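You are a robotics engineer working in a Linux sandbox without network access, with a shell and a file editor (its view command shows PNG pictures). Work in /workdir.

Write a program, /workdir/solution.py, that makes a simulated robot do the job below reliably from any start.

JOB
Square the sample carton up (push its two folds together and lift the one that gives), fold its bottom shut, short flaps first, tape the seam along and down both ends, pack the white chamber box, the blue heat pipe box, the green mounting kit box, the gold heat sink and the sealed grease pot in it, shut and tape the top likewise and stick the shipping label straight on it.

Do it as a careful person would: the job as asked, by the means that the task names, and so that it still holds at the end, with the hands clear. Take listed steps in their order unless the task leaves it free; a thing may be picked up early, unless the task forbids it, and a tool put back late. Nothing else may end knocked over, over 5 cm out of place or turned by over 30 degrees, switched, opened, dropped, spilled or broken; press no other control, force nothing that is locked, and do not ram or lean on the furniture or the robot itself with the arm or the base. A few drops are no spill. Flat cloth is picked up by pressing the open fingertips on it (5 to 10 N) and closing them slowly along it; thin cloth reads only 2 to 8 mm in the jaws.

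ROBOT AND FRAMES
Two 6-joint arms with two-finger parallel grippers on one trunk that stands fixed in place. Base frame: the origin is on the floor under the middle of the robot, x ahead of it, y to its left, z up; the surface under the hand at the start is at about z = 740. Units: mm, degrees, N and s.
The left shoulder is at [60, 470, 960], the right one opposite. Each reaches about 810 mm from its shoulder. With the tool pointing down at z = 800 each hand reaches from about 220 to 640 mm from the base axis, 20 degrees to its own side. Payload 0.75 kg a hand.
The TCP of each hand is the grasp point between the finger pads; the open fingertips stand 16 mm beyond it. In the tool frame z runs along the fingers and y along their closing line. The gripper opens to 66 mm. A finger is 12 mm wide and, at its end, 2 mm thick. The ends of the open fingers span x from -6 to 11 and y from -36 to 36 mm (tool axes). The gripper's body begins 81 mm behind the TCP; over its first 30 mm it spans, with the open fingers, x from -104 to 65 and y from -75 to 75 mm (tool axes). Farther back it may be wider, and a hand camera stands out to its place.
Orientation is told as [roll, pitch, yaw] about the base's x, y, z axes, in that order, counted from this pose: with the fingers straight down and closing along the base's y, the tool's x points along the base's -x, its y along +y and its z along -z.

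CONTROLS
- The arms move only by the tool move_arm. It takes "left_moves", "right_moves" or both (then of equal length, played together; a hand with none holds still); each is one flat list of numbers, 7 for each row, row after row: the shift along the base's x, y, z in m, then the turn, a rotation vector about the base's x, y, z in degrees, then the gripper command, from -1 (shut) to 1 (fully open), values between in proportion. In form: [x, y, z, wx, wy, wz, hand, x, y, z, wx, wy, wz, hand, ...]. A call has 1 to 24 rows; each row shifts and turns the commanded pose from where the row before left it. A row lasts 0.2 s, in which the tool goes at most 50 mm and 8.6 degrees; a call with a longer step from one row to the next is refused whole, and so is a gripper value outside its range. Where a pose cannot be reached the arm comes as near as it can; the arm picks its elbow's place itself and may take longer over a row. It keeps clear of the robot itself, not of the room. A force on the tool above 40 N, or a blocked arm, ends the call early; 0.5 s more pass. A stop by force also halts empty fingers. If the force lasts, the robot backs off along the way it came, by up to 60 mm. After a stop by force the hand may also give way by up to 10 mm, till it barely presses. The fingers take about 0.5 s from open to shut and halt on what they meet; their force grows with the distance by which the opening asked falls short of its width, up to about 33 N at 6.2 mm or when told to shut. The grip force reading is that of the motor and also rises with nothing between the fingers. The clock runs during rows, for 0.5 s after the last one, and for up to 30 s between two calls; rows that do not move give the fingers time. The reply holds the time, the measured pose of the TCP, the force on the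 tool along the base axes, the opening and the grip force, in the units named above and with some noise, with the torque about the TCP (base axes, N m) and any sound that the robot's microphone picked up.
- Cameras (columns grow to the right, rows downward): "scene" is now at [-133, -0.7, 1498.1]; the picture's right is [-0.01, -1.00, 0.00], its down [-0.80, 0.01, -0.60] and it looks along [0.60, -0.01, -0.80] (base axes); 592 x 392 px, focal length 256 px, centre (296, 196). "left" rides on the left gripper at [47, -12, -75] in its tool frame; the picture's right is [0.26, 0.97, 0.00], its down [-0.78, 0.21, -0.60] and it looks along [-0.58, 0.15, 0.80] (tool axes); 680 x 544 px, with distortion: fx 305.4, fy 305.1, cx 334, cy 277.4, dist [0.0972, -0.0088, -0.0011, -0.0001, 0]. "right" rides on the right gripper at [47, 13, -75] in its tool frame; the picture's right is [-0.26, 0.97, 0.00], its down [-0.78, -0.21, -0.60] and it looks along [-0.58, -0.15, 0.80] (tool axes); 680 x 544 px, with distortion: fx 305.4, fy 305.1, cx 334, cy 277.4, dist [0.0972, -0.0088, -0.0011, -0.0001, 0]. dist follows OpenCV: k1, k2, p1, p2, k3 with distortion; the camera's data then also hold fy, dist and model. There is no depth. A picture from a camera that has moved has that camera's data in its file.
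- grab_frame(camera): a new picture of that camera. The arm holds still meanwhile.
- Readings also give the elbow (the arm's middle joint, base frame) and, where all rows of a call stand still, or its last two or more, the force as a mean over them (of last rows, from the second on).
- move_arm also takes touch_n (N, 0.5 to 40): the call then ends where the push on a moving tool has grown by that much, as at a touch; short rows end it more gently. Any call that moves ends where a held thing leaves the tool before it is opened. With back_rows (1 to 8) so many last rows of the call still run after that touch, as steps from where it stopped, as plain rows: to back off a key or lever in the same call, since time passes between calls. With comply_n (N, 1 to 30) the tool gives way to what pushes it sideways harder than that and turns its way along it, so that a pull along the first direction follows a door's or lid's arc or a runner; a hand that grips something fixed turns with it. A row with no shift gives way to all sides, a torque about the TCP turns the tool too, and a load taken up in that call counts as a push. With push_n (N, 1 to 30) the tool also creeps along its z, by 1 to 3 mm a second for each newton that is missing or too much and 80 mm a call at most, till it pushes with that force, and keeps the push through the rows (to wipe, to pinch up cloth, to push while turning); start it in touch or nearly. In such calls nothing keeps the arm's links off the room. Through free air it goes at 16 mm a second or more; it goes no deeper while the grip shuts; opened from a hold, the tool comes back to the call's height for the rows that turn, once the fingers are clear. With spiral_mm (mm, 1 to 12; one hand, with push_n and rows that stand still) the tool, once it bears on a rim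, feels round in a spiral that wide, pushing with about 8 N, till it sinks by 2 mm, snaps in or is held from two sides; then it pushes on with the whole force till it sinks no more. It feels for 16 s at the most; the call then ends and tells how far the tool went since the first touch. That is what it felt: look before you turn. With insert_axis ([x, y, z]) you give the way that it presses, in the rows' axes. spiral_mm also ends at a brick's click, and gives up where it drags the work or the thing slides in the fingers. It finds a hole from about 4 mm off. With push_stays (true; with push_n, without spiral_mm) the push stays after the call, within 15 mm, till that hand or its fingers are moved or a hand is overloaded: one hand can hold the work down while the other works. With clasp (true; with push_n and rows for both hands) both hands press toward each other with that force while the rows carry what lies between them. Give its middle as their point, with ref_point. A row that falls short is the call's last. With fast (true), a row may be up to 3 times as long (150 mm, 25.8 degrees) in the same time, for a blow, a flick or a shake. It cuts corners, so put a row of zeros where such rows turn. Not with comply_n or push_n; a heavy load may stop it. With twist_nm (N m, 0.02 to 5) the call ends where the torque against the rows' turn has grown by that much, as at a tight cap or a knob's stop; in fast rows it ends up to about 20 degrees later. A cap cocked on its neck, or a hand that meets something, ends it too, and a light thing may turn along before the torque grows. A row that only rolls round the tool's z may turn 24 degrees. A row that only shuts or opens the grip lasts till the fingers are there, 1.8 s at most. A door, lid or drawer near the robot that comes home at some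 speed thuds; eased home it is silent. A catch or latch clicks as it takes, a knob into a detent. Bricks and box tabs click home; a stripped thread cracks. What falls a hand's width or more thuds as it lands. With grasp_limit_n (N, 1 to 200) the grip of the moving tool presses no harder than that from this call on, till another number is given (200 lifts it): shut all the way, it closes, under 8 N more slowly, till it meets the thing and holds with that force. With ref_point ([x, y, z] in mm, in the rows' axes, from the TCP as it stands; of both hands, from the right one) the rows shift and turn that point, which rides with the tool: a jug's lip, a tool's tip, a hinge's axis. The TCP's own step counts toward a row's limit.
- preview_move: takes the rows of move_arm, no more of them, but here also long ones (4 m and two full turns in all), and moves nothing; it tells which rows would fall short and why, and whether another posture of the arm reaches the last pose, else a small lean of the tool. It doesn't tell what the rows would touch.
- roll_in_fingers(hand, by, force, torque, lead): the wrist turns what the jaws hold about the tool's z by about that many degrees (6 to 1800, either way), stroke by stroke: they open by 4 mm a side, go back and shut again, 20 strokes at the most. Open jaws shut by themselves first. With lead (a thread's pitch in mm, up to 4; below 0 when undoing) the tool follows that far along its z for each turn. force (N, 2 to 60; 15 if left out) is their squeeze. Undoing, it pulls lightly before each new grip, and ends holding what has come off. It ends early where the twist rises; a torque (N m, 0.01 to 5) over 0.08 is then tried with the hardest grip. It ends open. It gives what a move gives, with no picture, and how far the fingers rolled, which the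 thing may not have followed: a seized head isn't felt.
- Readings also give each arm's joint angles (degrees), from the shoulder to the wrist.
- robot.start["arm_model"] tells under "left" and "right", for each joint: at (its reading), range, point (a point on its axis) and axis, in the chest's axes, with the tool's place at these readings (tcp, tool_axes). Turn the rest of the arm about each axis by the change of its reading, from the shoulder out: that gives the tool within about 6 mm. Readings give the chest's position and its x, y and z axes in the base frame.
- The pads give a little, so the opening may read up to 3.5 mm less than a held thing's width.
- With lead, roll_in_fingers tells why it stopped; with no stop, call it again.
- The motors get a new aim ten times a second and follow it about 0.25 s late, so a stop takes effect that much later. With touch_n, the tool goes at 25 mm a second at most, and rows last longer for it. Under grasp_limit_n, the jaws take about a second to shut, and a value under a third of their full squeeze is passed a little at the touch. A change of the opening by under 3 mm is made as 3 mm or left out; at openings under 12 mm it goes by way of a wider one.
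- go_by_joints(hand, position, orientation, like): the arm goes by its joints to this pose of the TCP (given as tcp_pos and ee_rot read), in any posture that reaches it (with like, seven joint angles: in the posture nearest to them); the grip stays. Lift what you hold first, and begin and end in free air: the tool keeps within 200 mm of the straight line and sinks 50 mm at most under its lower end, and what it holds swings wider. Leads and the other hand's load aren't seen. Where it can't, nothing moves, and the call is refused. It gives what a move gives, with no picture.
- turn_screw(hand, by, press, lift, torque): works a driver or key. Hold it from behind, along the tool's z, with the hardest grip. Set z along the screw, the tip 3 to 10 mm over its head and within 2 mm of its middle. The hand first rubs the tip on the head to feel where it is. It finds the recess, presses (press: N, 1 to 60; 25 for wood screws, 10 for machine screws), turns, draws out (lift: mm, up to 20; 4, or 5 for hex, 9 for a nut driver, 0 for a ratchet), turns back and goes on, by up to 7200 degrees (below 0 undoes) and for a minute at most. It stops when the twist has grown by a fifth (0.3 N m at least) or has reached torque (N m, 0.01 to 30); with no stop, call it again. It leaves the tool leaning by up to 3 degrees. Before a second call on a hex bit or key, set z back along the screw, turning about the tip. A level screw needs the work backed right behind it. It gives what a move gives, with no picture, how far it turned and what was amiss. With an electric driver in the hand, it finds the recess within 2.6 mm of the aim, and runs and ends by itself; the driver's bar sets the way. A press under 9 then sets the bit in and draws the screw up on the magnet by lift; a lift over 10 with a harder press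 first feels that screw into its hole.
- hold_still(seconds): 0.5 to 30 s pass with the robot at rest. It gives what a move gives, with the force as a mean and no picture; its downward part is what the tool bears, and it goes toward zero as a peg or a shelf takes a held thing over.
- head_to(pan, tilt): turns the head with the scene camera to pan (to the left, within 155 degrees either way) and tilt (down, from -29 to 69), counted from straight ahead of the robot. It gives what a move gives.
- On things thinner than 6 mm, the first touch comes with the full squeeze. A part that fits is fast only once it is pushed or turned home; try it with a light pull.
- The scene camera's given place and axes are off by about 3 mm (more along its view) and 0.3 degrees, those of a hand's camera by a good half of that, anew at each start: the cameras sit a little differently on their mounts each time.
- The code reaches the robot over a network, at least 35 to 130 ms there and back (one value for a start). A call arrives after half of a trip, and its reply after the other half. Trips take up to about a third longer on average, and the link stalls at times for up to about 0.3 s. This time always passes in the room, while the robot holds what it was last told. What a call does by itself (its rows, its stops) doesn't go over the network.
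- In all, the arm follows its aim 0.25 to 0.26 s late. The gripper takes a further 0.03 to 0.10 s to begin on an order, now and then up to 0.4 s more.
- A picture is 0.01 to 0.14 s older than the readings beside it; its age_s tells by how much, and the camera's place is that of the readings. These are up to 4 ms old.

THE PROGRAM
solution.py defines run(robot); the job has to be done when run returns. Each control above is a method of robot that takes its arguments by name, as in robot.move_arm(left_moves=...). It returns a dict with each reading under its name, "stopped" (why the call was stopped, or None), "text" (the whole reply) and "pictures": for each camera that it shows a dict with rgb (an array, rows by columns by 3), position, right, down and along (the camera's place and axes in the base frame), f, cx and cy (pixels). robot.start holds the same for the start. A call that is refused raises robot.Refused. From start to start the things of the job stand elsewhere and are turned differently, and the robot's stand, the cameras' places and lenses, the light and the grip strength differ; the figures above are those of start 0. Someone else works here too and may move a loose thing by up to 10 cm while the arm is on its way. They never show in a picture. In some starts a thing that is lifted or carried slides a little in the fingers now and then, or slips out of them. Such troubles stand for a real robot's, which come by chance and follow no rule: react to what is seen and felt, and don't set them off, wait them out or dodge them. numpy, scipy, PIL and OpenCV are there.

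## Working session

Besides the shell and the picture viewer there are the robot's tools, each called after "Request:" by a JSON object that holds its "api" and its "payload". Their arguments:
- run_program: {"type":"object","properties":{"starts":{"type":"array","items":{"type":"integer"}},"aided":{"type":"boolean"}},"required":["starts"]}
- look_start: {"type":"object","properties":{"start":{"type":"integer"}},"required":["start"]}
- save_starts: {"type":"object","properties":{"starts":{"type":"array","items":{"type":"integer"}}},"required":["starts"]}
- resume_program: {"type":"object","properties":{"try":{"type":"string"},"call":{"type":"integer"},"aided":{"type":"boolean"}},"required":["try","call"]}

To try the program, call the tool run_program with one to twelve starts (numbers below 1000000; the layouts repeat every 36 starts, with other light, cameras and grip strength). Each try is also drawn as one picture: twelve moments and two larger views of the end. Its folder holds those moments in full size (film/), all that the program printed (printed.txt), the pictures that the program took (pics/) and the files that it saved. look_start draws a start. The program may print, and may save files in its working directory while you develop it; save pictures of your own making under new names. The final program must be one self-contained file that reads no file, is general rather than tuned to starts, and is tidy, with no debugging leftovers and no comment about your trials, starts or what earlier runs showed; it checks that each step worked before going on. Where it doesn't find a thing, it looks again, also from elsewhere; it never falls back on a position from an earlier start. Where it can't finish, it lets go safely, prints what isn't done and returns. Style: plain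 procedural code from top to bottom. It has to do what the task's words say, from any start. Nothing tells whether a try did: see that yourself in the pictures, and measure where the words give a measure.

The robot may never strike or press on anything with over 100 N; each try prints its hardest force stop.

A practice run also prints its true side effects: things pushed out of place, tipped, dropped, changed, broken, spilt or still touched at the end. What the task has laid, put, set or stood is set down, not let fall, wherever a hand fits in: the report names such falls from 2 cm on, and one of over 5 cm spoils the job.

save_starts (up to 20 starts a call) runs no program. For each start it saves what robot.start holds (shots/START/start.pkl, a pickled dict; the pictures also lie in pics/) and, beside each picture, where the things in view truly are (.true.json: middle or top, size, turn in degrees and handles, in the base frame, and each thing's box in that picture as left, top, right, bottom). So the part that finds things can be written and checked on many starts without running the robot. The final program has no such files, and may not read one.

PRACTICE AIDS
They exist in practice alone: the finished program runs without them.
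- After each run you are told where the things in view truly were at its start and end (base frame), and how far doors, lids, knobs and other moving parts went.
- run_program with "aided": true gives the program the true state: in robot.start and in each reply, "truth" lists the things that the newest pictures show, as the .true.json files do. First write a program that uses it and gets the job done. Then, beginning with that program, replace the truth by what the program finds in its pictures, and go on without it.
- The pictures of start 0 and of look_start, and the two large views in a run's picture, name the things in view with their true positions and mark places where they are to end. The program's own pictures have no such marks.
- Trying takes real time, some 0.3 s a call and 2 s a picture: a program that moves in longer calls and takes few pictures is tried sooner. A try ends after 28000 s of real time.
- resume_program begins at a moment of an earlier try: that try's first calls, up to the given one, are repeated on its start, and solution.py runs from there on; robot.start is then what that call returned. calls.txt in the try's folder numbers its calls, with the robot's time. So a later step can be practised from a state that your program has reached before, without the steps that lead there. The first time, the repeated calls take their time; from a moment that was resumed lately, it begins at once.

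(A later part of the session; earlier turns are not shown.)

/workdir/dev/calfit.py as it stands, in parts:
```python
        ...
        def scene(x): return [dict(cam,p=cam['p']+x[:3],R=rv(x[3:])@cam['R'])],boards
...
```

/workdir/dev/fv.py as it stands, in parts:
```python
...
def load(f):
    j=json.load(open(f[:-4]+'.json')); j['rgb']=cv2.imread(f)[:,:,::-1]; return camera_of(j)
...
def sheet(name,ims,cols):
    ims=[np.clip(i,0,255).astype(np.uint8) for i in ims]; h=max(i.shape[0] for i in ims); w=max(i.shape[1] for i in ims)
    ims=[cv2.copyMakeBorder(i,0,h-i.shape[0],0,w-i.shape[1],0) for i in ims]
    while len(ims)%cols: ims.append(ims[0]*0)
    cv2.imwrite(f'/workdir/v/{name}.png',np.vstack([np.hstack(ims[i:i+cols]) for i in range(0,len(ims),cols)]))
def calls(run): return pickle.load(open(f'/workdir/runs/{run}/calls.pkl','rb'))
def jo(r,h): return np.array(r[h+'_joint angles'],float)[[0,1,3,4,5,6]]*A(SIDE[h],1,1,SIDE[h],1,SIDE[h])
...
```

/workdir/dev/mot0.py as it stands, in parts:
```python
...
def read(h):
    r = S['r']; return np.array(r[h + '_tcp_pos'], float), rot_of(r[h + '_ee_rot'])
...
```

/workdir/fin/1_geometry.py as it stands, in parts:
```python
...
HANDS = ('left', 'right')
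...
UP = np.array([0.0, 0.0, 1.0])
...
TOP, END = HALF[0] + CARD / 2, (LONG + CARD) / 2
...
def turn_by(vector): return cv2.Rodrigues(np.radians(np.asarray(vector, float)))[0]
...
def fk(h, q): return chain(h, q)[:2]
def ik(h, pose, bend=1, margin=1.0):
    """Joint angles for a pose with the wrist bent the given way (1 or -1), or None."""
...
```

```bash
cd /workdir && cat fin/5_*.py
```

```text
def between(keys, step=30):
    """States of the carton, in small steps through the given ones."""
    states = keys[:1]
    for a, b in zip(keys, keys[1:]):
        turn = turn_of(b[1] @ a[1].T); n = int(max(np.linalg.norm(b[0] - a[0]) / step, (np.linalg.norm(turn) + abs(b[2] - a[2])) / 6.5)) + 1
        states += [(a[0] + (b[0] - a[0]) * t, turn_by(turn * t) @ a[1], a[2] + (b[2] - a[2]) * t) for t in np.arange(1, n + 1) / n]
    return states
def carton_near(place, by, turn):
    p, R, _ = S['carton']
    return np.linalg.norm(p[:2] - place[:2]) < by and abs(wrap(yaw_of(R) - place[2])) < turn
def rim_of(carton):
    """Points round the flat carton's edge."""
    spots = [(x, 0, z) for x in range(-205, 206, 41) for z in (-137, 137)] + [(x, 0, z) for x in (-205, 205) for z in (-90, -45, 0, 45, 90)]
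    return carton[0] + A(*spots) @ carton[1].T
def drag_way():
    """States of the flat carton on the way to where it is opened that keeps it clearest of the gun and the feeder."""
    start = A(*S['carton'][0][:2], yaw_of(S['carton'][1])); end = S['flat at']; fixed = S['things']['gun'] + S['things']['label'] + S['things']['leaflet']
    ways = [between([lying(*start), lying(*start + (end - start) * A(shift, shift, turn)), lying(*end)], 20) for shift, turn in ((0.5, 0.5), (0.9, 0.3), (0.3, 0.9))]
    return max(ways, key=lambda way: min(25, box_gap(np.array([rim_of(state) for state in way[1:]]), fixed).min()))
def place_flat():
    """Drags the flat carton under two fingertips to where both hands can open it."""
    see_carton(lying)
    if S['carton'][2] > 8 or carton_near(S['flat at'], 14, 4): return
    way = drag_way()
    def hand(h, state, z, bearing=False): return pressing(h, (state[0] + state[1] @ A(135 * SIDE[h], 0, 0)) * A(1, 1, 0) + (TABLE + 12 + z) * UP, bearing)
    reach(**{h: [hand(h, way[0], 55)] + [hand(h, state, 0, True) for state in way] for h in HANDS})
    go(step=20, wait=1, **{h: hand(h, way[0], 20) for h in HANDS}); settle(*HANDS); top = touch(**{h: hand(h, way[0], 0) for h in HANDS})
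    track(20, **{h: [hand(h, state, top[h], True) for state in way + way[-1:]] + [hand(h, way[-1], z) for z in (5, 20, 60)] for h in HANDS})
    see_carton(lying, near=S['flat at'])
    need(carton_near(S['flat at'], 25, 7), 'the flat carton did not come along')
def square_up():
    """The left hand backs one fold while the right pushes the other, lifts it, and bends the walls past square."""
    place_flat(); p, R, start = S['carton']
    if start > 75: return
    e = R[:, 0]; a = np.cross(UP, e); c = p * A(1, 1, 0) + TABLE * UP - 20 * a + 85 * (1 - cos(start)) * e; floor = np.zeros(3)
    def backing(out, z, tilt=18): return at_tip(c - (205 + out) * e + z * UP, leaning(-e, tilt), 50, -3)
    def fork(tip, tilt=25, gap=40):
        axes = frame(-e * sin(tilt) - UP * cos(tilt), x=-a)
        return at_tip(tip + floor, axes, gap, y=np.sign(axes[:, 1] @ e) * gap / 2)
    def beside(out, z): return fork(c + (205 + out) * e + z * UP)
    def arc(t, up=0, wider=0):
        fold = c + (35 - np.interp(t, (30, 70), (0, 5)) + WIDE * cos(t)) * e + (4 + WIDE * sin(t)) * UP
        press = 3 * (e * sin(t) - UP * cos(t)) - 12 * (e * cos(max(t, 62)) + UP * sin(max(t, 62)))
        squeeze = np.interp(t, (9, 25, 50, 70), (22, 13, 2, 0)) * unit(c - 205 * e - fold)
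        tip = fold + press * np.interp(t, (10, 35), (0, 1)) + squeeze + up * UP
        return fork(tip, np.interp(t, (20, 60, 100, 160), (25, 40, 40, np.interp(p[1], (0, 45), (10, 30)))), np.interp(t, (60, 84), (40, 16)) + wider)
    def backed_at(t): return backing(np.interp(t, (30, 50, 88), (-5, -3, 2)), np.interp(t, (30, 88), (4, 13)), np.interp(t, (24, 88), (18, 44)))
    def span():
        (left, L), (right, M) = (fk(h, joints(h)) for h in HANDS)
        return np.linalg.norm(right + M @ A(0, 20 * np.sign(M[:, 1] @ e), 16) - left - 16 * L[:, 2])
    def crack_open():
        reach(right=[beside(14, 70), arc(88), arc(138)], left=[backing(12, 70)]); go(step=20, wait=1, right=beside(14, 22), left=backing(12, 18)); settle(*HANDS)
        floor[2] = 2 + touch(right=beside(14, 2))['right']
        go(step=7, wait=1, right=beside(12, 9), left=backing(12, 2)); S['trim']['right'][2] -= 0.6 * lag('right')[2]
        for _ in range(4):
            go(step=6, right=beside(-19, 9), left=backing(-5, 3)); miss = lag('right')[2] + 2.5
            if abs(miss) < 2: break
            go(step=7, wait=1, right=beside(12, 9), left=backing(2, 3)); S['trim']['right'][2] -= 0.8 * miss
        flat = span(); track(right=[arc(t) for t in (3.5, 5, 7, 9, 12)]); track(right=[arc(t) for t in (15, 19, 24)])
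        track(right=[arc(t) for t in (30, 36)], left=[backed_at(t) for t in (30, 36)])
        if span() < flat - 7: return 36
        track(20, right=[arc(t) for t in (30, 24, 18, 12, 7)] + [beside(-10, 9), beside(14, 10)]); go(left=backing(12, 4))
        raise Trouble('the flat carton did not give')
    if start < 8: start = crack_open()
    else:
        ways = {'right': [shifted(arc(start), v) for v in (45 * e + 45 * UP, 35 * e + 10 * UP, 0)], 'left': [shifted(backed_at(start), v) for v in (60 * UP - 25 * e, 8 * UP - 20 * e, 0)]}
        reach(**ways); track(15, **ways)
    angles = [t for t in (30, 36, 42, 48, 54, 60, 66, 72, 78, 84, 88) if t > start]
    track(right=[arc(t) for t in angles], left=[backed_at(t) for t in angles])
    track(left=[shifted(goal('left'), up * UP - out * e) for out, up in ((8, 3), (18, 14), (35, 40), (60, 80), (85, 120), (110, 160), (140, 190))])
    track(right=[arc(t) for t in [*np.linspace(88, 139, 10)[1:]] + [139] * 15])
    track(right=[arc(t, 2) for t in np.linspace(139, 104, 7)[1:]] + [arc(t, up, 14) for t, up in ((98, 6), (93, 11), (88, 20), (85, 40), (85, 75))])
    middle = c - 85 * e + 20 * a; note_carton(lying(middle[0], middle[1], yaw_of(R), 90)); see_carton(lying)
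    need(75 < S['carton'][2] < 108, 'the carton did not stay open')
def clasp(ways, lifted):
    """Both hands close on the carton (first three poses), carry it to just over the table, land it, and draw off (last three)."""
    reach(**ways); go(wait=1, **{h: way[1] for h, way in ways.items()}); settle(*HANDS)
    go(step=7, wait=1, **{h: way[2] for h, way in ways.items()}); S['aloft'] = True
    track(**{h: way[3:-3] + way[-4:-3] for h, way in ways.items()}); down = land(27, *HANDS); S['aloft'] = False; note_carton(lifted)
    track(**{h: dense([shifted(pose, (3 - down) * UP) for pose in way[-3:]]) for h, way in ways.items()})
def stand_up():
    """Clasps the tube by its short walls and stands it bottom upward."""
    if S['carton'][1][2, 2] < 0.5:
        see_carton(lying); p, R, _ = S['carton']; end = standing(*S['fold at'])
        halfway = A(*(p + end[0])[:2] / 2, TABLE + 182), Rz((yaw_of(R) + S['fold at'][2]) / 2) @ Rx(45), 90
        way = between([(p, R, 90), (p + 40 * UP, R, 90), halfway] + [standing(*S['fold at'], up=up) for up in (26, 16, 10)])
        def hand(h, carton, off, up=0):
            normal, w = A(SIDE[h], 0, 0), A(0, -0.9, 0.436); axes = carton[1] @ frame(w * sin(6) - normal * cos(6), x=w + 0.5 * normal)
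            return at_tip(carton[0] + carton[1] @ (normal * (LONG / 2 + CARD + off) + A(0, 35, 0)) + up * UP, axes, 66, -3)
        clasp({h: [hand(h, way[0], 40, 70), hand(h, way[0], 22)] + [hand(h, state, -9.5) for state in way] + [hand(h, way[-1], *off) for off in ((6, 0), (25, 0), (45, 60))] for h in HANDS}, end)
    see_carton(standing)
def hinge_of(carton, wall):
    """The middle of the hinge of a wall's upper flap, and its axes: along the hinge, inward, and out of the tube."""
    p, R, angle = carton; middle, axes, half = carton_boards(angle)[3 * wall]
    return p + R @ (middle + half[2] * UP), R @ axes
def on_flap(wall, fold, radius, off=0):
    """A point off the outer face of a wall's upper flap when that is folded in so far."""
    hinge, axes = hinge_of(S['carton'], wall); inward, out = axes[:, 1], axes[:, 2]
    return hinge + radius * (out * cos(fold) + inward * sin(fold)) + (CARD / 2 + off) * (out * sin(fold) - inward * cos(fold))
def long_wall(h): return 1 - int(SIDE[h])
def short_wall(h): return 2 - int(SIDE[h])
def fold_short():
    """Bends both short flaps far down, so that they spring back to level."""
    def hand(h, fold, off=0):
        tip = on_flap(short_wall(h), fold, np.interp(fold, (0, 90, 120, 160), (58, 47, 47, 55)), off)
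        return at_tip(tip, leaning(SIDE[h] * S['carton'][1][:, 0], np.interp(fold, (0, 80, 125, 160), (52, 40, 36, 8))), 0, np.interp(fold, (35, 60), (-3, 8)))
    ways = {h: [shifted(hand(h, 0, 25), 50 * UP), hand(h, 0, 25), hand(h, 0, 8)] + [hand(h, fold) for fold in np.linspace(8, 153, 15)] for h in HANDS}
    reach(**ways); track(**{h: dense(way) for h, way in ways.items()}); rest(4)
    missed = max(np.linalg.norm(lag(h)) for h in HANDS)
    track(**{h: [hand(h, fold) for fold in np.linspace(153, 75, 7)[1:]] + [backed(hand(h, 75), by) for by in (30, 70)] for h in HANDS})
    see_carton(standing, 0, 88)
    need(missed < 20, 'the short flaps did not go down')
def steer():
    """Takes the standing carton by its long flaps and turns it so that its seam suits the hand that tapes."""
    see_carton(standing, 0, 88); p, R, angle = S['carton']
    if carton_near(S['tape at'], 15, 5): return
    way = between([S['carton'], (p + 10 * UP, R, angle), standing(*S['tape at'], up=10), standing(*S['tape at'], up=-1)]); ways = {}
    def pinch(h, carton):
        hinge, axes = hinge_of(carton, long_wall(h))
        return hinge + axes @ A(25, 0, FLAP - 11), frame(-axes @ A(sin(42), 0, cos(42)), x=axes[:, 0]), None
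    for h in HANDS:
        held = [pinch(h, state) for state in way]
        ways[h] = [shifted(backed(held[0], 15), 42 * UP, 56)] + held + [shifted(held[-1], 48 * UP, 56)]
    reach(**ways); go(step=15, wait=1, **{h: poses[1] for h, poses in ways.items()}); jaws(left=0, right=0)
    track(**{h: poses[2:-1] + poses[-2:-1] for h, poses in ways.items()}); note_carton(way[-1], (0, 0), (88, 88))
    jaws(left=56, right=56); go(step=20, **{h: poses[-1] for h, poses in ways.items()})
    see_carton(standing, 0, 88)
    need(carton_near(S['tape at'], 25, 8), 'the carton did not turn with the hands')
def long_hand(h, fold, off=0, along=0):
    """The hand that pushes its long flap inward."""
    _, R, _ = S['carton']; tip = on_flap(long_wall(h), fold, np.interp(fold, (0, 90), (58, 50)), off) + along * R[:, 0]
    return at_tip(tip, leaning(-SIDE[h] * R[:, 1], np.interp(fold, (0, 90), (48, 42)) - 8 * SIDE[h]), 0, np.interp(fold, (35, 60), (-3, 8)))
def release_long(posture, along):
    """Holds the long flaps down till their creases have set, lets them rise, and checks that they stay over the short ones."""
    rest(4)
    track(**{h: [long_hand(h, fold, 0, along[h]) for fold in (80, 65, 50, 40)] + [backed(long_hand(h, 40, 0, along[h]), by) for by in (25, 50)] for h in HANDS})
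    note_carton(S['carton'], (52, 52), (88, 88))
    need(see_carton(posture, 52, 88).min() > 35, 'the long flaps did not fold')
def fold_long():
    ways = {h: [shifted(long_hand(h, 0, 25), 50 * UP), long_hand(h, 0, 25), long_hand(h, 0, 8)] + [long_hand(h, fold) for fold in np.linspace(8, 97, 10)] for h in HANDS}
    reach(**ways); track(**{h: dense(way) for h, way in ways.items()})
    release_long(standing, {'left': 0, 'right': 0})
def turn_over():
    """Clasps the long walls, turns the carton end over end and stands it on its taped bottom."""
    if S['carton'][0][2] > TABLE + FLAP:
        see_carton(standing, 90, 90); p, R, _ = S['carton']; end = upright(*S['pack at']); low = end[0][2]
        def hand(h, share, z, off=-8.5):
            normal, w = A(0, -SIDE[h], 0), Ry(210) @ UP; lean = np.interp(share, (0, 1), (-12, 20))
            C = Rz(yaw_of(R) + wrap(S['pack at'][2] - yaw_of(R)) * share) @ Ry(-180 * share); middle = A(*(p + (end[0] - p) * share)[:2], z)
            return at_tip(middle + C @ (normal * (WIDE / 2 + CARD / 2 + off) - 18 * UP), C @ frame(-normal * cos(lean) - w * sin(lean), x=-w), 66, np.interp(share, (0.2, 0.55), (-3, 8)))
        rising = [(0, p[2] + z) for z in (0, 25, 50)] + [(share, TABLE + 200) for share in np.linspace(0.02, 0.9, 21)]
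        sinking = [(0.94, low + 125), (0.97, low + 95)] + [(1, low + z) for z in (65, 40, 26, 18)] + [(1, low + 18, 6), (1, low + 23, 25), (1, low + 145, 45)]
        clasp({h: [shifted(hand(h, 0, p[2], 40), 90 * UP), hand(h, 0, p[2], 22)] + [hand(h, *state) for state in rising + sinking] for h in HANDS}, end)
    see_carton(upright)
def fold_out():
    """Bends the long top flaps outward, which makes room for the hands."""
    def hand(h, fold, radius, off=0): return at_tip(on_flap(long_wall(h), fold, radius, -CARD - off), leaning(-SIDE[h] * S['carton'][1][:, 1], 30), 0, 8)
    bent = [(fold, np.interp(fold, (-85, 0), (52, 62)), np.interp(fold, (-35, 0), (0, 14))) for fold in np.linspace(0, -86, 10)]
    ways = {h: [shifted(hand(h, 0, 64, 30), 55 * UP), hand(h, 0, 64, 30)] + [hand(h, *state) for state in bent] for h in HANDS}
    reach(**ways); track(25, **{h: dense(way) for h, way in ways.items()}); rest(4)
    track(**{h: [hand(h, fold, 55) for fold in (-70, -55, -40)] + [shifted(hand(h, -30, 60), z * UP) for z in (15, 50)] for h in HANDS})
    note_carton(S['carton'], (-46, -46))
    need(see_carton(upright, -46).max() < -25, 'the long flaps did not stay out')
def shut_top():
    """Folds the short flaps, holds both with the left hand's open fingers, and folds the long ones over them."""
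    see_carton(upright, -44); p, R, _ = S['carton']; e, a = R[:, 0], R[:, 1]; along = {'left': -25, 'right': 65}
    def short(h, fold, off=0):
        lean = UP - SIDE[h] * 0.42 * a + SIDE[h] * e * np.interp(fold, (0, 70), (0.3, 0.3 if h == 'right' else 0))
        tip = on_flap(short_wall(h), fold, np.interp(fold, (0, 90), (60, 52 if h == 'right' else 62)), off + np.interp(fold, (0, 70), (3, 0)))
        return at_tip(tip - SIDE[h] * 38 * a, frame(-lean, x=-SIDE[h] * a), 0)
    def wedge(x, z, jaw=66): return at_tip(p + R @ A(x, 38, HALF[1] + z), short('left', 90)[1], jaw)
    ways = {h: [shifted(short(h, 0, 22), 55 * UP), short(h, 0, 22)] + [short(h, fold) for fold in np.linspace(0, 105 + 5 * SIDE[h], 12)] for h in HANDS}
    reach(**ways); track(25, **{h: dense(way) for h, way in ways.items()})
    track(12, left=[wedge(-42, -9, 30)] + [wedge(x, z) for x, z in ((-24, -9), (-10, -12), (0, -15), (0, -22), (0, -22))])
    track(25, right=[shifted(short('right', 90), R @ A(*by)) for by in ((0, 0, 0), (15, -15, 30), (20, -60, 85))])
    for h in ('right', 'left'):
        way = [backed(long_hand(h, -62, 10, along[h]), 70), long_hand(h, -62, 10, along[h])] + [long_hand(h, fold, 0, along[h]) for fold in np.linspace(-52, 94, 14)]
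        track(30, **{h: dense([shifted(goal(h), 0, 0), shifted(way[0], 35 * UP), way[0]])}); settle(h); track(30, **{h: dense(way)})
        if h == 'right': track(20, left=[wedge(0, 10), wedge(0, 50, 0), shifted(wedge(0, 90, 0), 40 * a)])
    release_long(upright, along)
```

```bash
cd /workdir && python3 - <<'E'
exec(open('/workdir/dev/fv.py').read())
def show(run,a,b):
    C=calls(run)
    for i in range(a,b+1):
        n,kw,r,st,who=C[i-1]
        if 'left_tcp_pos' not in r: continue
        print(i,n,who[:28],*[(h[0],np.round(r[h+'_tcp_pos']).astype(int).tolist(),np.round(st['goal'][h]).astype(int).tolist(),np.round(r[h+'_force']).astype(int).tolist()) for h in HANDS if h+'_moves' in kw or kw.get('hand')==h],(r['stopped'] or '')[:110])
show('038_start23',20,31); show('038_start13',133,138)
print(calls('038_start13')[133][2]['text'][-500:])
E
sed -n '/^240 TROUBLE/,/^283/p' runs/038_start31/log.txt | cut -c1-140
```

```text
20 move_arm jaws<view<calibrate ('l', [261, 36, 1013], [-68, 10, 88, 6, 62, 52], [4, -12, 2]) 
22 move_arm travel_alone<travel<park ('l', [320, 374, 1062], [-20, -25, 115, 0, 75, -20], [8, -4, 2]) 
23 move_arm travel_alone<travel<view ('r', [287, -216, 1002], [36, 1, 102, 20, 84, 6], [-8, -7, -4]) 
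24 move_arm jaws<view<calibrate ('r', [287, -215, 1002], [36, 1, 102, 20, 84, 6], [-7, -6, -3]) 
26 move_arm travel_alone<travel<view ('r', [288, -215, 954], [29, -1, 119, 38, 66, 43], [10, 4, 0]) 
27 move_arm jaws<view<calibrate ('r', [288, -215, 954], [29, -1, 119, 38, 66, 43], [8, 5, -1]) 
29 move_arm travel_alone<travel<view ('r', [259, -360, 941], [-22, -24, 161, 69, 67, 101], [15, -2, 0]) 
30 move_arm travel_alone<travel<view ('r', [258, -360, 941], [-22, -24, 161, 69, 67, 101], [16, -4, -1]) 
31 go_by_joints jump<travel<view ('r', [259, -360, 942], [-22, -24, 161, 69, 67, 101], [0, 0, 3]) stopped (right hand): the arm was blocked (arm near the robot's body); the commanded pose is now the measured 
133 move_arm travel<reach<fold_long ('l', [390, 65, 1051], [-32, 25, 75, -57, 78, 94], [-10, 7, -4]) ('r', [293, -166, 1038], [46, -17, 120, 20, 41, -31], [2, 1, 4]) 
134 move_arm fold_long<_run_code<_run_mod ('l', [428, 43, 968], [-43, 34, 76, -55, 63, 95], [6, -2, -1]) ('r', [332, -100, 980], [51, 7, 111, 16, 29, -26], [2, 2, 3]) stopped in row 13 (left hand): the arm was blocked (hand on something outside); the commanded pose is now the 
135 move_arm fold_long<_run_code<_run_mod ('l', [356, -12, 953], [-43, 34, 76, -55, 63, 95], [0, 2, 2]) ('r', [330, -92, 940], [51, 7, 111, 16, 29, -26], [2, 1, 8]) 
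136 hold_still rest<release_long<fold_long 
137 move_arm release_long<fold_long<_run_ ('l', [381, 45, 1026], [-36, 27, 76, -55, 73, 95], [-1, 0, -6]) ('r', [305, -140, 1020], [48, -9, 116, 17, 39, -27], [4, 7, 0]) 
138 move_arm travel<park<overview ('l', [311, 372, 1073], [-20, -25, 115, 0, 75, -20], [7, -2, 3]) ('r', [317, -374, 1064], [20, -25, 115, 0, 75, 20], [0, 1, -5]) 
ight_joint angles: [49.2, 2.1, 0.0, 110.5, 18.6, 34.7, -25.4]
right_elbow: [105.9, -416.1, 1258.1]
left joints allow a turn about the tool's z of: [80.0, -260.0]
right joints allow a turn about the tool's z of: [200.0, -150.0]
chest position: [-0.2, -0.1, 960.1]
chest axes: [[1.0, 0.0, 0.0001], [0.0, 1.0, 0.0], [-0.0001, 0.0, 1.0]]
head pan, tilt: [0.0, 52.0]
stops so far: 1
stopped in row 13 (left hand): the arm was blocked (hand on something outside); the commanded pose is now the measured one
240 TROUBLE tape is lacking on the top @ tape_seam<tape_bottom
245 carton [348 -54 -24 89] [88 87] 0.99 err [5 -1 1] -0 [89 90 90 90]
249 see gun 1 [431 -425 11] 0.28 err [2 3 1]
254 held [-47 -36 1.9 -0.2] 0.23 22 err(e a z) [23 -53 39]
258 held [-47 -35 12 -1.9] 0.11 22 err(e a z) [-3 -52 5]
278 held [-48 -35 18 6] 0.15 22 err(e a z) [6 -48 4]
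283 held [-50 -34 18 2.6] 0.13 22 err(e a z) [-3 -48 12]
```

```bash
cd /workdir && python3 - <<'E'
exec(open('/workdir/dev/fv.py').read())
fs=sorted(glob.glob('/workdir/runs/038_start13/pics/*scene.png')); print([f[-14:] for f in fs[-12:]]); F=sorted(glob.glob('/workdir/runs/038_start13/film/*')); print([f[-11:] for f in F])
ims=[cv2.resize(cv2.imread(f)[60:260,170:430],None,fx=1.6,fy=1.6,interpolation=cv2.INTER_CUBIC) for f in fs[-10:-7]+F[-3:]]
sheet('s',ims,3)
E
```

```text
['/141_scene.png', '/148_scene.png', '/149_scene.png', '/158_scene.png', '/168_scene.png', '/170_scene.png', '/172_scene.png', '/174_scene.png', '/183_scene.png', '/185_scene.png', '/187_scene.png', '/189_scene.png']
['m/00_0s.png', '/01_18s.png', '/02_56s.png', '/03_71s.png', '04_106s.png', '05_130s.png', '06_157s.png', '07_204s.png', '08_237s.png', '09_268s.png', '10_296s.png', '11_301s.png']
```

View /workdir/v/s.png

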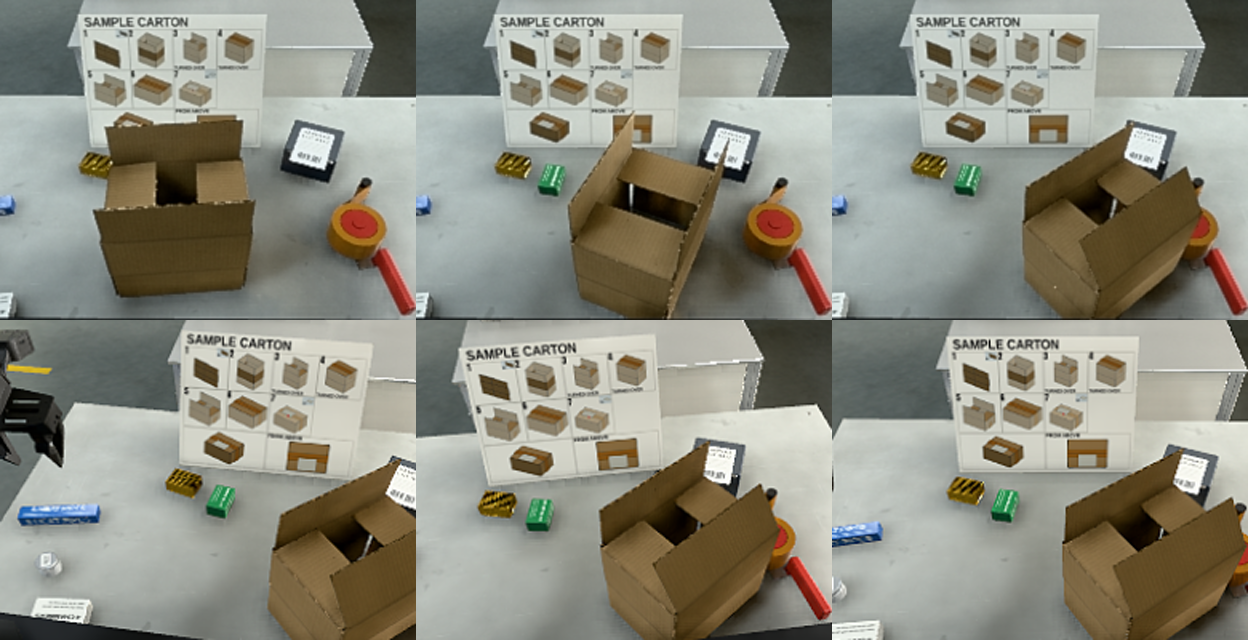

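```bash
cd /workdir && python3 - <<'E'
exec(open('/workdir/dev/fv.py').read())
C=calls('038_start13'); n,kw,r,st,who=C[133]; p,R=C[132][3]['aim']['left']; rows=np.array(kw['left_moves']).reshape(-1,7); cp,cR,_=st['carton']
for i,w in enumerate(rows):
    p=p+w[:3]*1000; R=turn_by(w[3:6])@R
    print(i+1,p.round(),((p+16*R[:,2]-cp)@cR-TOP*UP).round(),ik('left',(p,R)).round())
print(r['left_tcp_pos'],r['left_ee_rot'],r['left_joint angles'],r['left_width'],r['time_s']-C[132][2]['time_s'],C[132][2]['left_joint angles'],C[132][2]['left_width'])
for run in ('038_start13','038_start19','038_start12','038_start1','038_start16'):
    C=calls(run)
    for i,(n,kw,r,st,who) in enumerate(C):
        if who.startswith('travel<reach<fold_long') : print(run,i+1,lag if 0 else '',np.round(r['left_tcp_pos']),np.round(st['aim']['left'][0]),r['left_joint angles'],r['left_width'],len(kw.get('left_moves',[]))//7)
E
grep -h -A1 "== steer" runs/03[68]_start*/log.txt | grep carton | sed 's/.*\] [-0-9]* \[/[/' | tr '\n' ' '
```

```text
1 [ 390.   63. 1061.] [ -6. 110. 123.] [-32.  25.  73. -60.  80.  92.]
2 [ 390.   64. 1031.] [ -6. 111.  93.] [-32.  26.  78. -60.  78.  96.]
3 [ 391.   63. 1006.] [ -5. 111.  68.] [-32.  27.  80. -61.  76. 100.]
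4 [ 387.   46. 1011.] [-2. 93. 73.] [-34.  28.  78. -62.  74.  98.]
5 [ 380.   32. 1009.] [-2. 78. 71.] [-36.  28.  77. -61.  73.  96.]
6 [ 376.   24. 1006.] [-2. 69. 68.] [-37.  29.  76. -60.  72.  95.]
7 [ 373.   16. 1002.] [-3. 60. 64.] [-38.  29.  76. -59.  71.  94.]
8 [369.   8. 998.] [-3. 51. 59.] [-40.  30.  75. -59.  70.  93.]
9 [365.  -1. 995.] [-3. 42. 56.] [-41.  31.  74. -58.  69.  92.]
10 [362.  -8. 991.] [-3. 34. 52.] [-42.  31.  74. -57.  68.  91.]
11 [360. -12. 983.] [-2. 30. 44.] [-42.  32.  74. -57.  67.  91.]
12 [356. -12. 969.] [-6. 29. 29.] [-43.  33.  75. -57.  66.  92.]
13 [356. -13. 960.] [-6. 28. 21.] [-43.  33.  75. -56.  65.  92.]
14 [356. -14. 953.] [-6. 27. 13.] [-43.  34.  76. -57.  65.  93.]
[427.6, 42.6, 967.5] [-2.7, -51.5, -103.6] [33.9, 32.6, 0.0, 74.6, 54.8, 66.4, -91.6] 0.0 3.1000000000000227 [32.0, 25.0, 0.0, 74.6, 59.0, 79.9, -92.4] 0.0
038_start13 133  [ 390.   65. 1051.] [ 390.   63. 1059.] [32.0, 25.0, 0.0, 74.6, 59.0, 79.9, -92.4] 0.0 18
038_start13 150  [ 388.   64. 1050.] [ 390.   63. 1059.] [32.1, 25.0, 0.0, 74.9, 59.3, 79.8, -92.7] 0.0 18
038_start19 145  [ 397.   66. 1044.] [ 397.   64. 1052.] [32.0, 25.5, 0.0, 73.9, 56.7, 78.9, -96.6] 0.0 18
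038_start12 178  [ 404.   65. 1044.] [ 405.   62. 1055.] [31.3, 25.3, 0.0, 75.4, 59.6, 76.3, -92.0] 0.0 18
038_start1 210  [ 398.   68. 1037.] [ 398.   64. 1046.] [32.1, 25.8, 0.0, 73.9, 55.3, 78.5, -93.1] 0.0 18
038_start16 219  [ 397.   69. 1041.] [ 398.   66. 1050.] [31.6, 25.2, 0.0, 75.2, 57.2, 78.5, -88.6] 0.0 18
[-1 -1.1 91 91] [0.1 0 86 88] [0.1 0 87 87] [0.1 0 87 89] [-1.5 -1.5 84 88] [-0 -0.1 88 89] [0.1 0 88 88] [0.1 0 88 88] [0.1 0 86 88] [0.1 0 87 87] [0.1 0 87 88] [0.1 0 86 88] [0.1 0 86 89] [0.1 0 86 88] [-1.5 -1.5 82 93] [0.1 0 88 88] [0.2 0 90 88] [0.1 0 85 91] [-1.1 -1.4 88 89] [0.1 0 87 87] [0.1 0 88 88] [-1.5 -1.5 88 90] 
```

```bash
cd /workdir && cat >> dev/fv.py <<'E'
def cam_at(run,call):
    C=calls(run); idx=[j for j,c in enumerate(C) if c[0]=='grab_frame']; fs=[g for g in sorted(glob.glob(f'/workdir/runs/{run}/pics/*.png')) if not g.split('/')[-1].startswith('000')]; fs=fs[len(fs)-len(idx):]
    i=call-1; f=fs[idx.index(i)]; name,kw,r,st,*_=C[i]; h=kw['camera']; raw=load(f); last=[c[2] for c in C[:i] if c[0]!='grab_frame'][-1]
    raw.update(name=h,file=f,truth={t['name']:t for t in r.get('truth',[])},reply=last,state=st); p,R=raw['p'],raw['R']; raw['told']=p,R
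    if h!='scene':
        raw['q']=jo(last,h); t,T=fk(h,raw['q']); raw['mount']=(T.T@(p-t),T.T@R); t,T=fk(h,raw['q']+st['offset'][h]); p,R=t+T@raw['mount'][0],T@raw['mount'][1]
    fix=st['fix'][h]; return dict(raw,p=p+R@fix[:3],R=R@turn_by(fix[3:]))
E
python3 - <<'E'
exec(open('/workdir/dev/fv.py').read())
cs=[cam_at('038_start31',k) for k in (171,254,258)]
sheet('s',[cv2.resize(c['rgb'][:,:,::-1],None,fx=.6,fy=.6) for c in cs],3)
for c in cs: print(c['truth'].get('red tape gun'),fk('right',c['q'])[0])
m=[]
for d in glob.glob('/workdir/runs/03[68]_start*'):
    C=calls(d.split('/')[-1]); v=[(round(c[3]['goal'][h][2]),c[4].split('<')[-1]) for c in C for h in HANDS]; m.append((max(v),d[-7:]))
print(sorted(m)[::-1][:12])
E
python3 dev/gl.py 038_start31 259 262 | cut -c1-120
```

```text
{'name': 'red tape gun', 'centre': [428.0, -416.0, 943.0], 'size': [307.0, 125.0, 58.0], 'yaw': -8.0, 'tilt': 50, 'foot_top_z': [871.0, 1016.0], 'handles': [[333.0, -415.0, 934.0]]} [ 380.2 -417.   931.3]
{'name': 'red tape gun', 'centre': [438.0, -372.0, 917.0], 'size': [307.0, 125.0, 58.0], 'yaw': 42.0, 'tilt': 68, 'foot_top_z': [782.0, 1053.0], 'handles': [[377.0, -437.0, 950.0]]} [ 391.6 -412.7  932.9]
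{'name': 'red tape gun', 'centre': [626.0, -113.0, 983.0], 'size': [307.0, 125.0, 58.0], 'yaw': 103.0, 'tilt': 120, 'foot_top_z': [829.0, 1136.0], 'handles': [[627.0, -173.0, 1057.0]]} [ 634.  -150.7 1045.1]
[((162, 'view'), '_start1'), ((162, 'calibrate'), '_start1'), ((161, 'view'), 'start23'), ((158, 'view'), 'start18'), ((157, 'calibrate'), 'start17'), ((155, 'calibrate'), '_start7'), ((154, 'view'), 'start19'), ((154, 'clasp'), 'start14'), ((154, 'calibrate'), 'start10'), ((153, 'view'), 'start13'), ((153, 'calibrate'), 'start20'), ((153, 'calibrate'), 'start13')]
259 cmd [158 0 -62] 128 bel [158 -5 -72] 128 true [158 110 -84] 127 piv 24 y-37 t110 c[-4 -4] T -0.08 21.6 
260 cmd [144 0 -64] 128 bel [145 -4 -67] 128 true [146 111 -80] 127 piv 24 y-37 t110 c[-4 -4] T -0.19 21.6 
261 cmd [140 0 -62] 128 bel [142 -4 -66] 128 true [140 112 -77] 128 piv 24 y-37 t110 c[-4 -4] T -0.19 21.6 
262 cmd [136 0 -60] 128 bel [137 -4 -63] 128 true [138 112 -74] 127 piv 24 y-37 t110 c[-4 -4] T -0.18 21.6 
```

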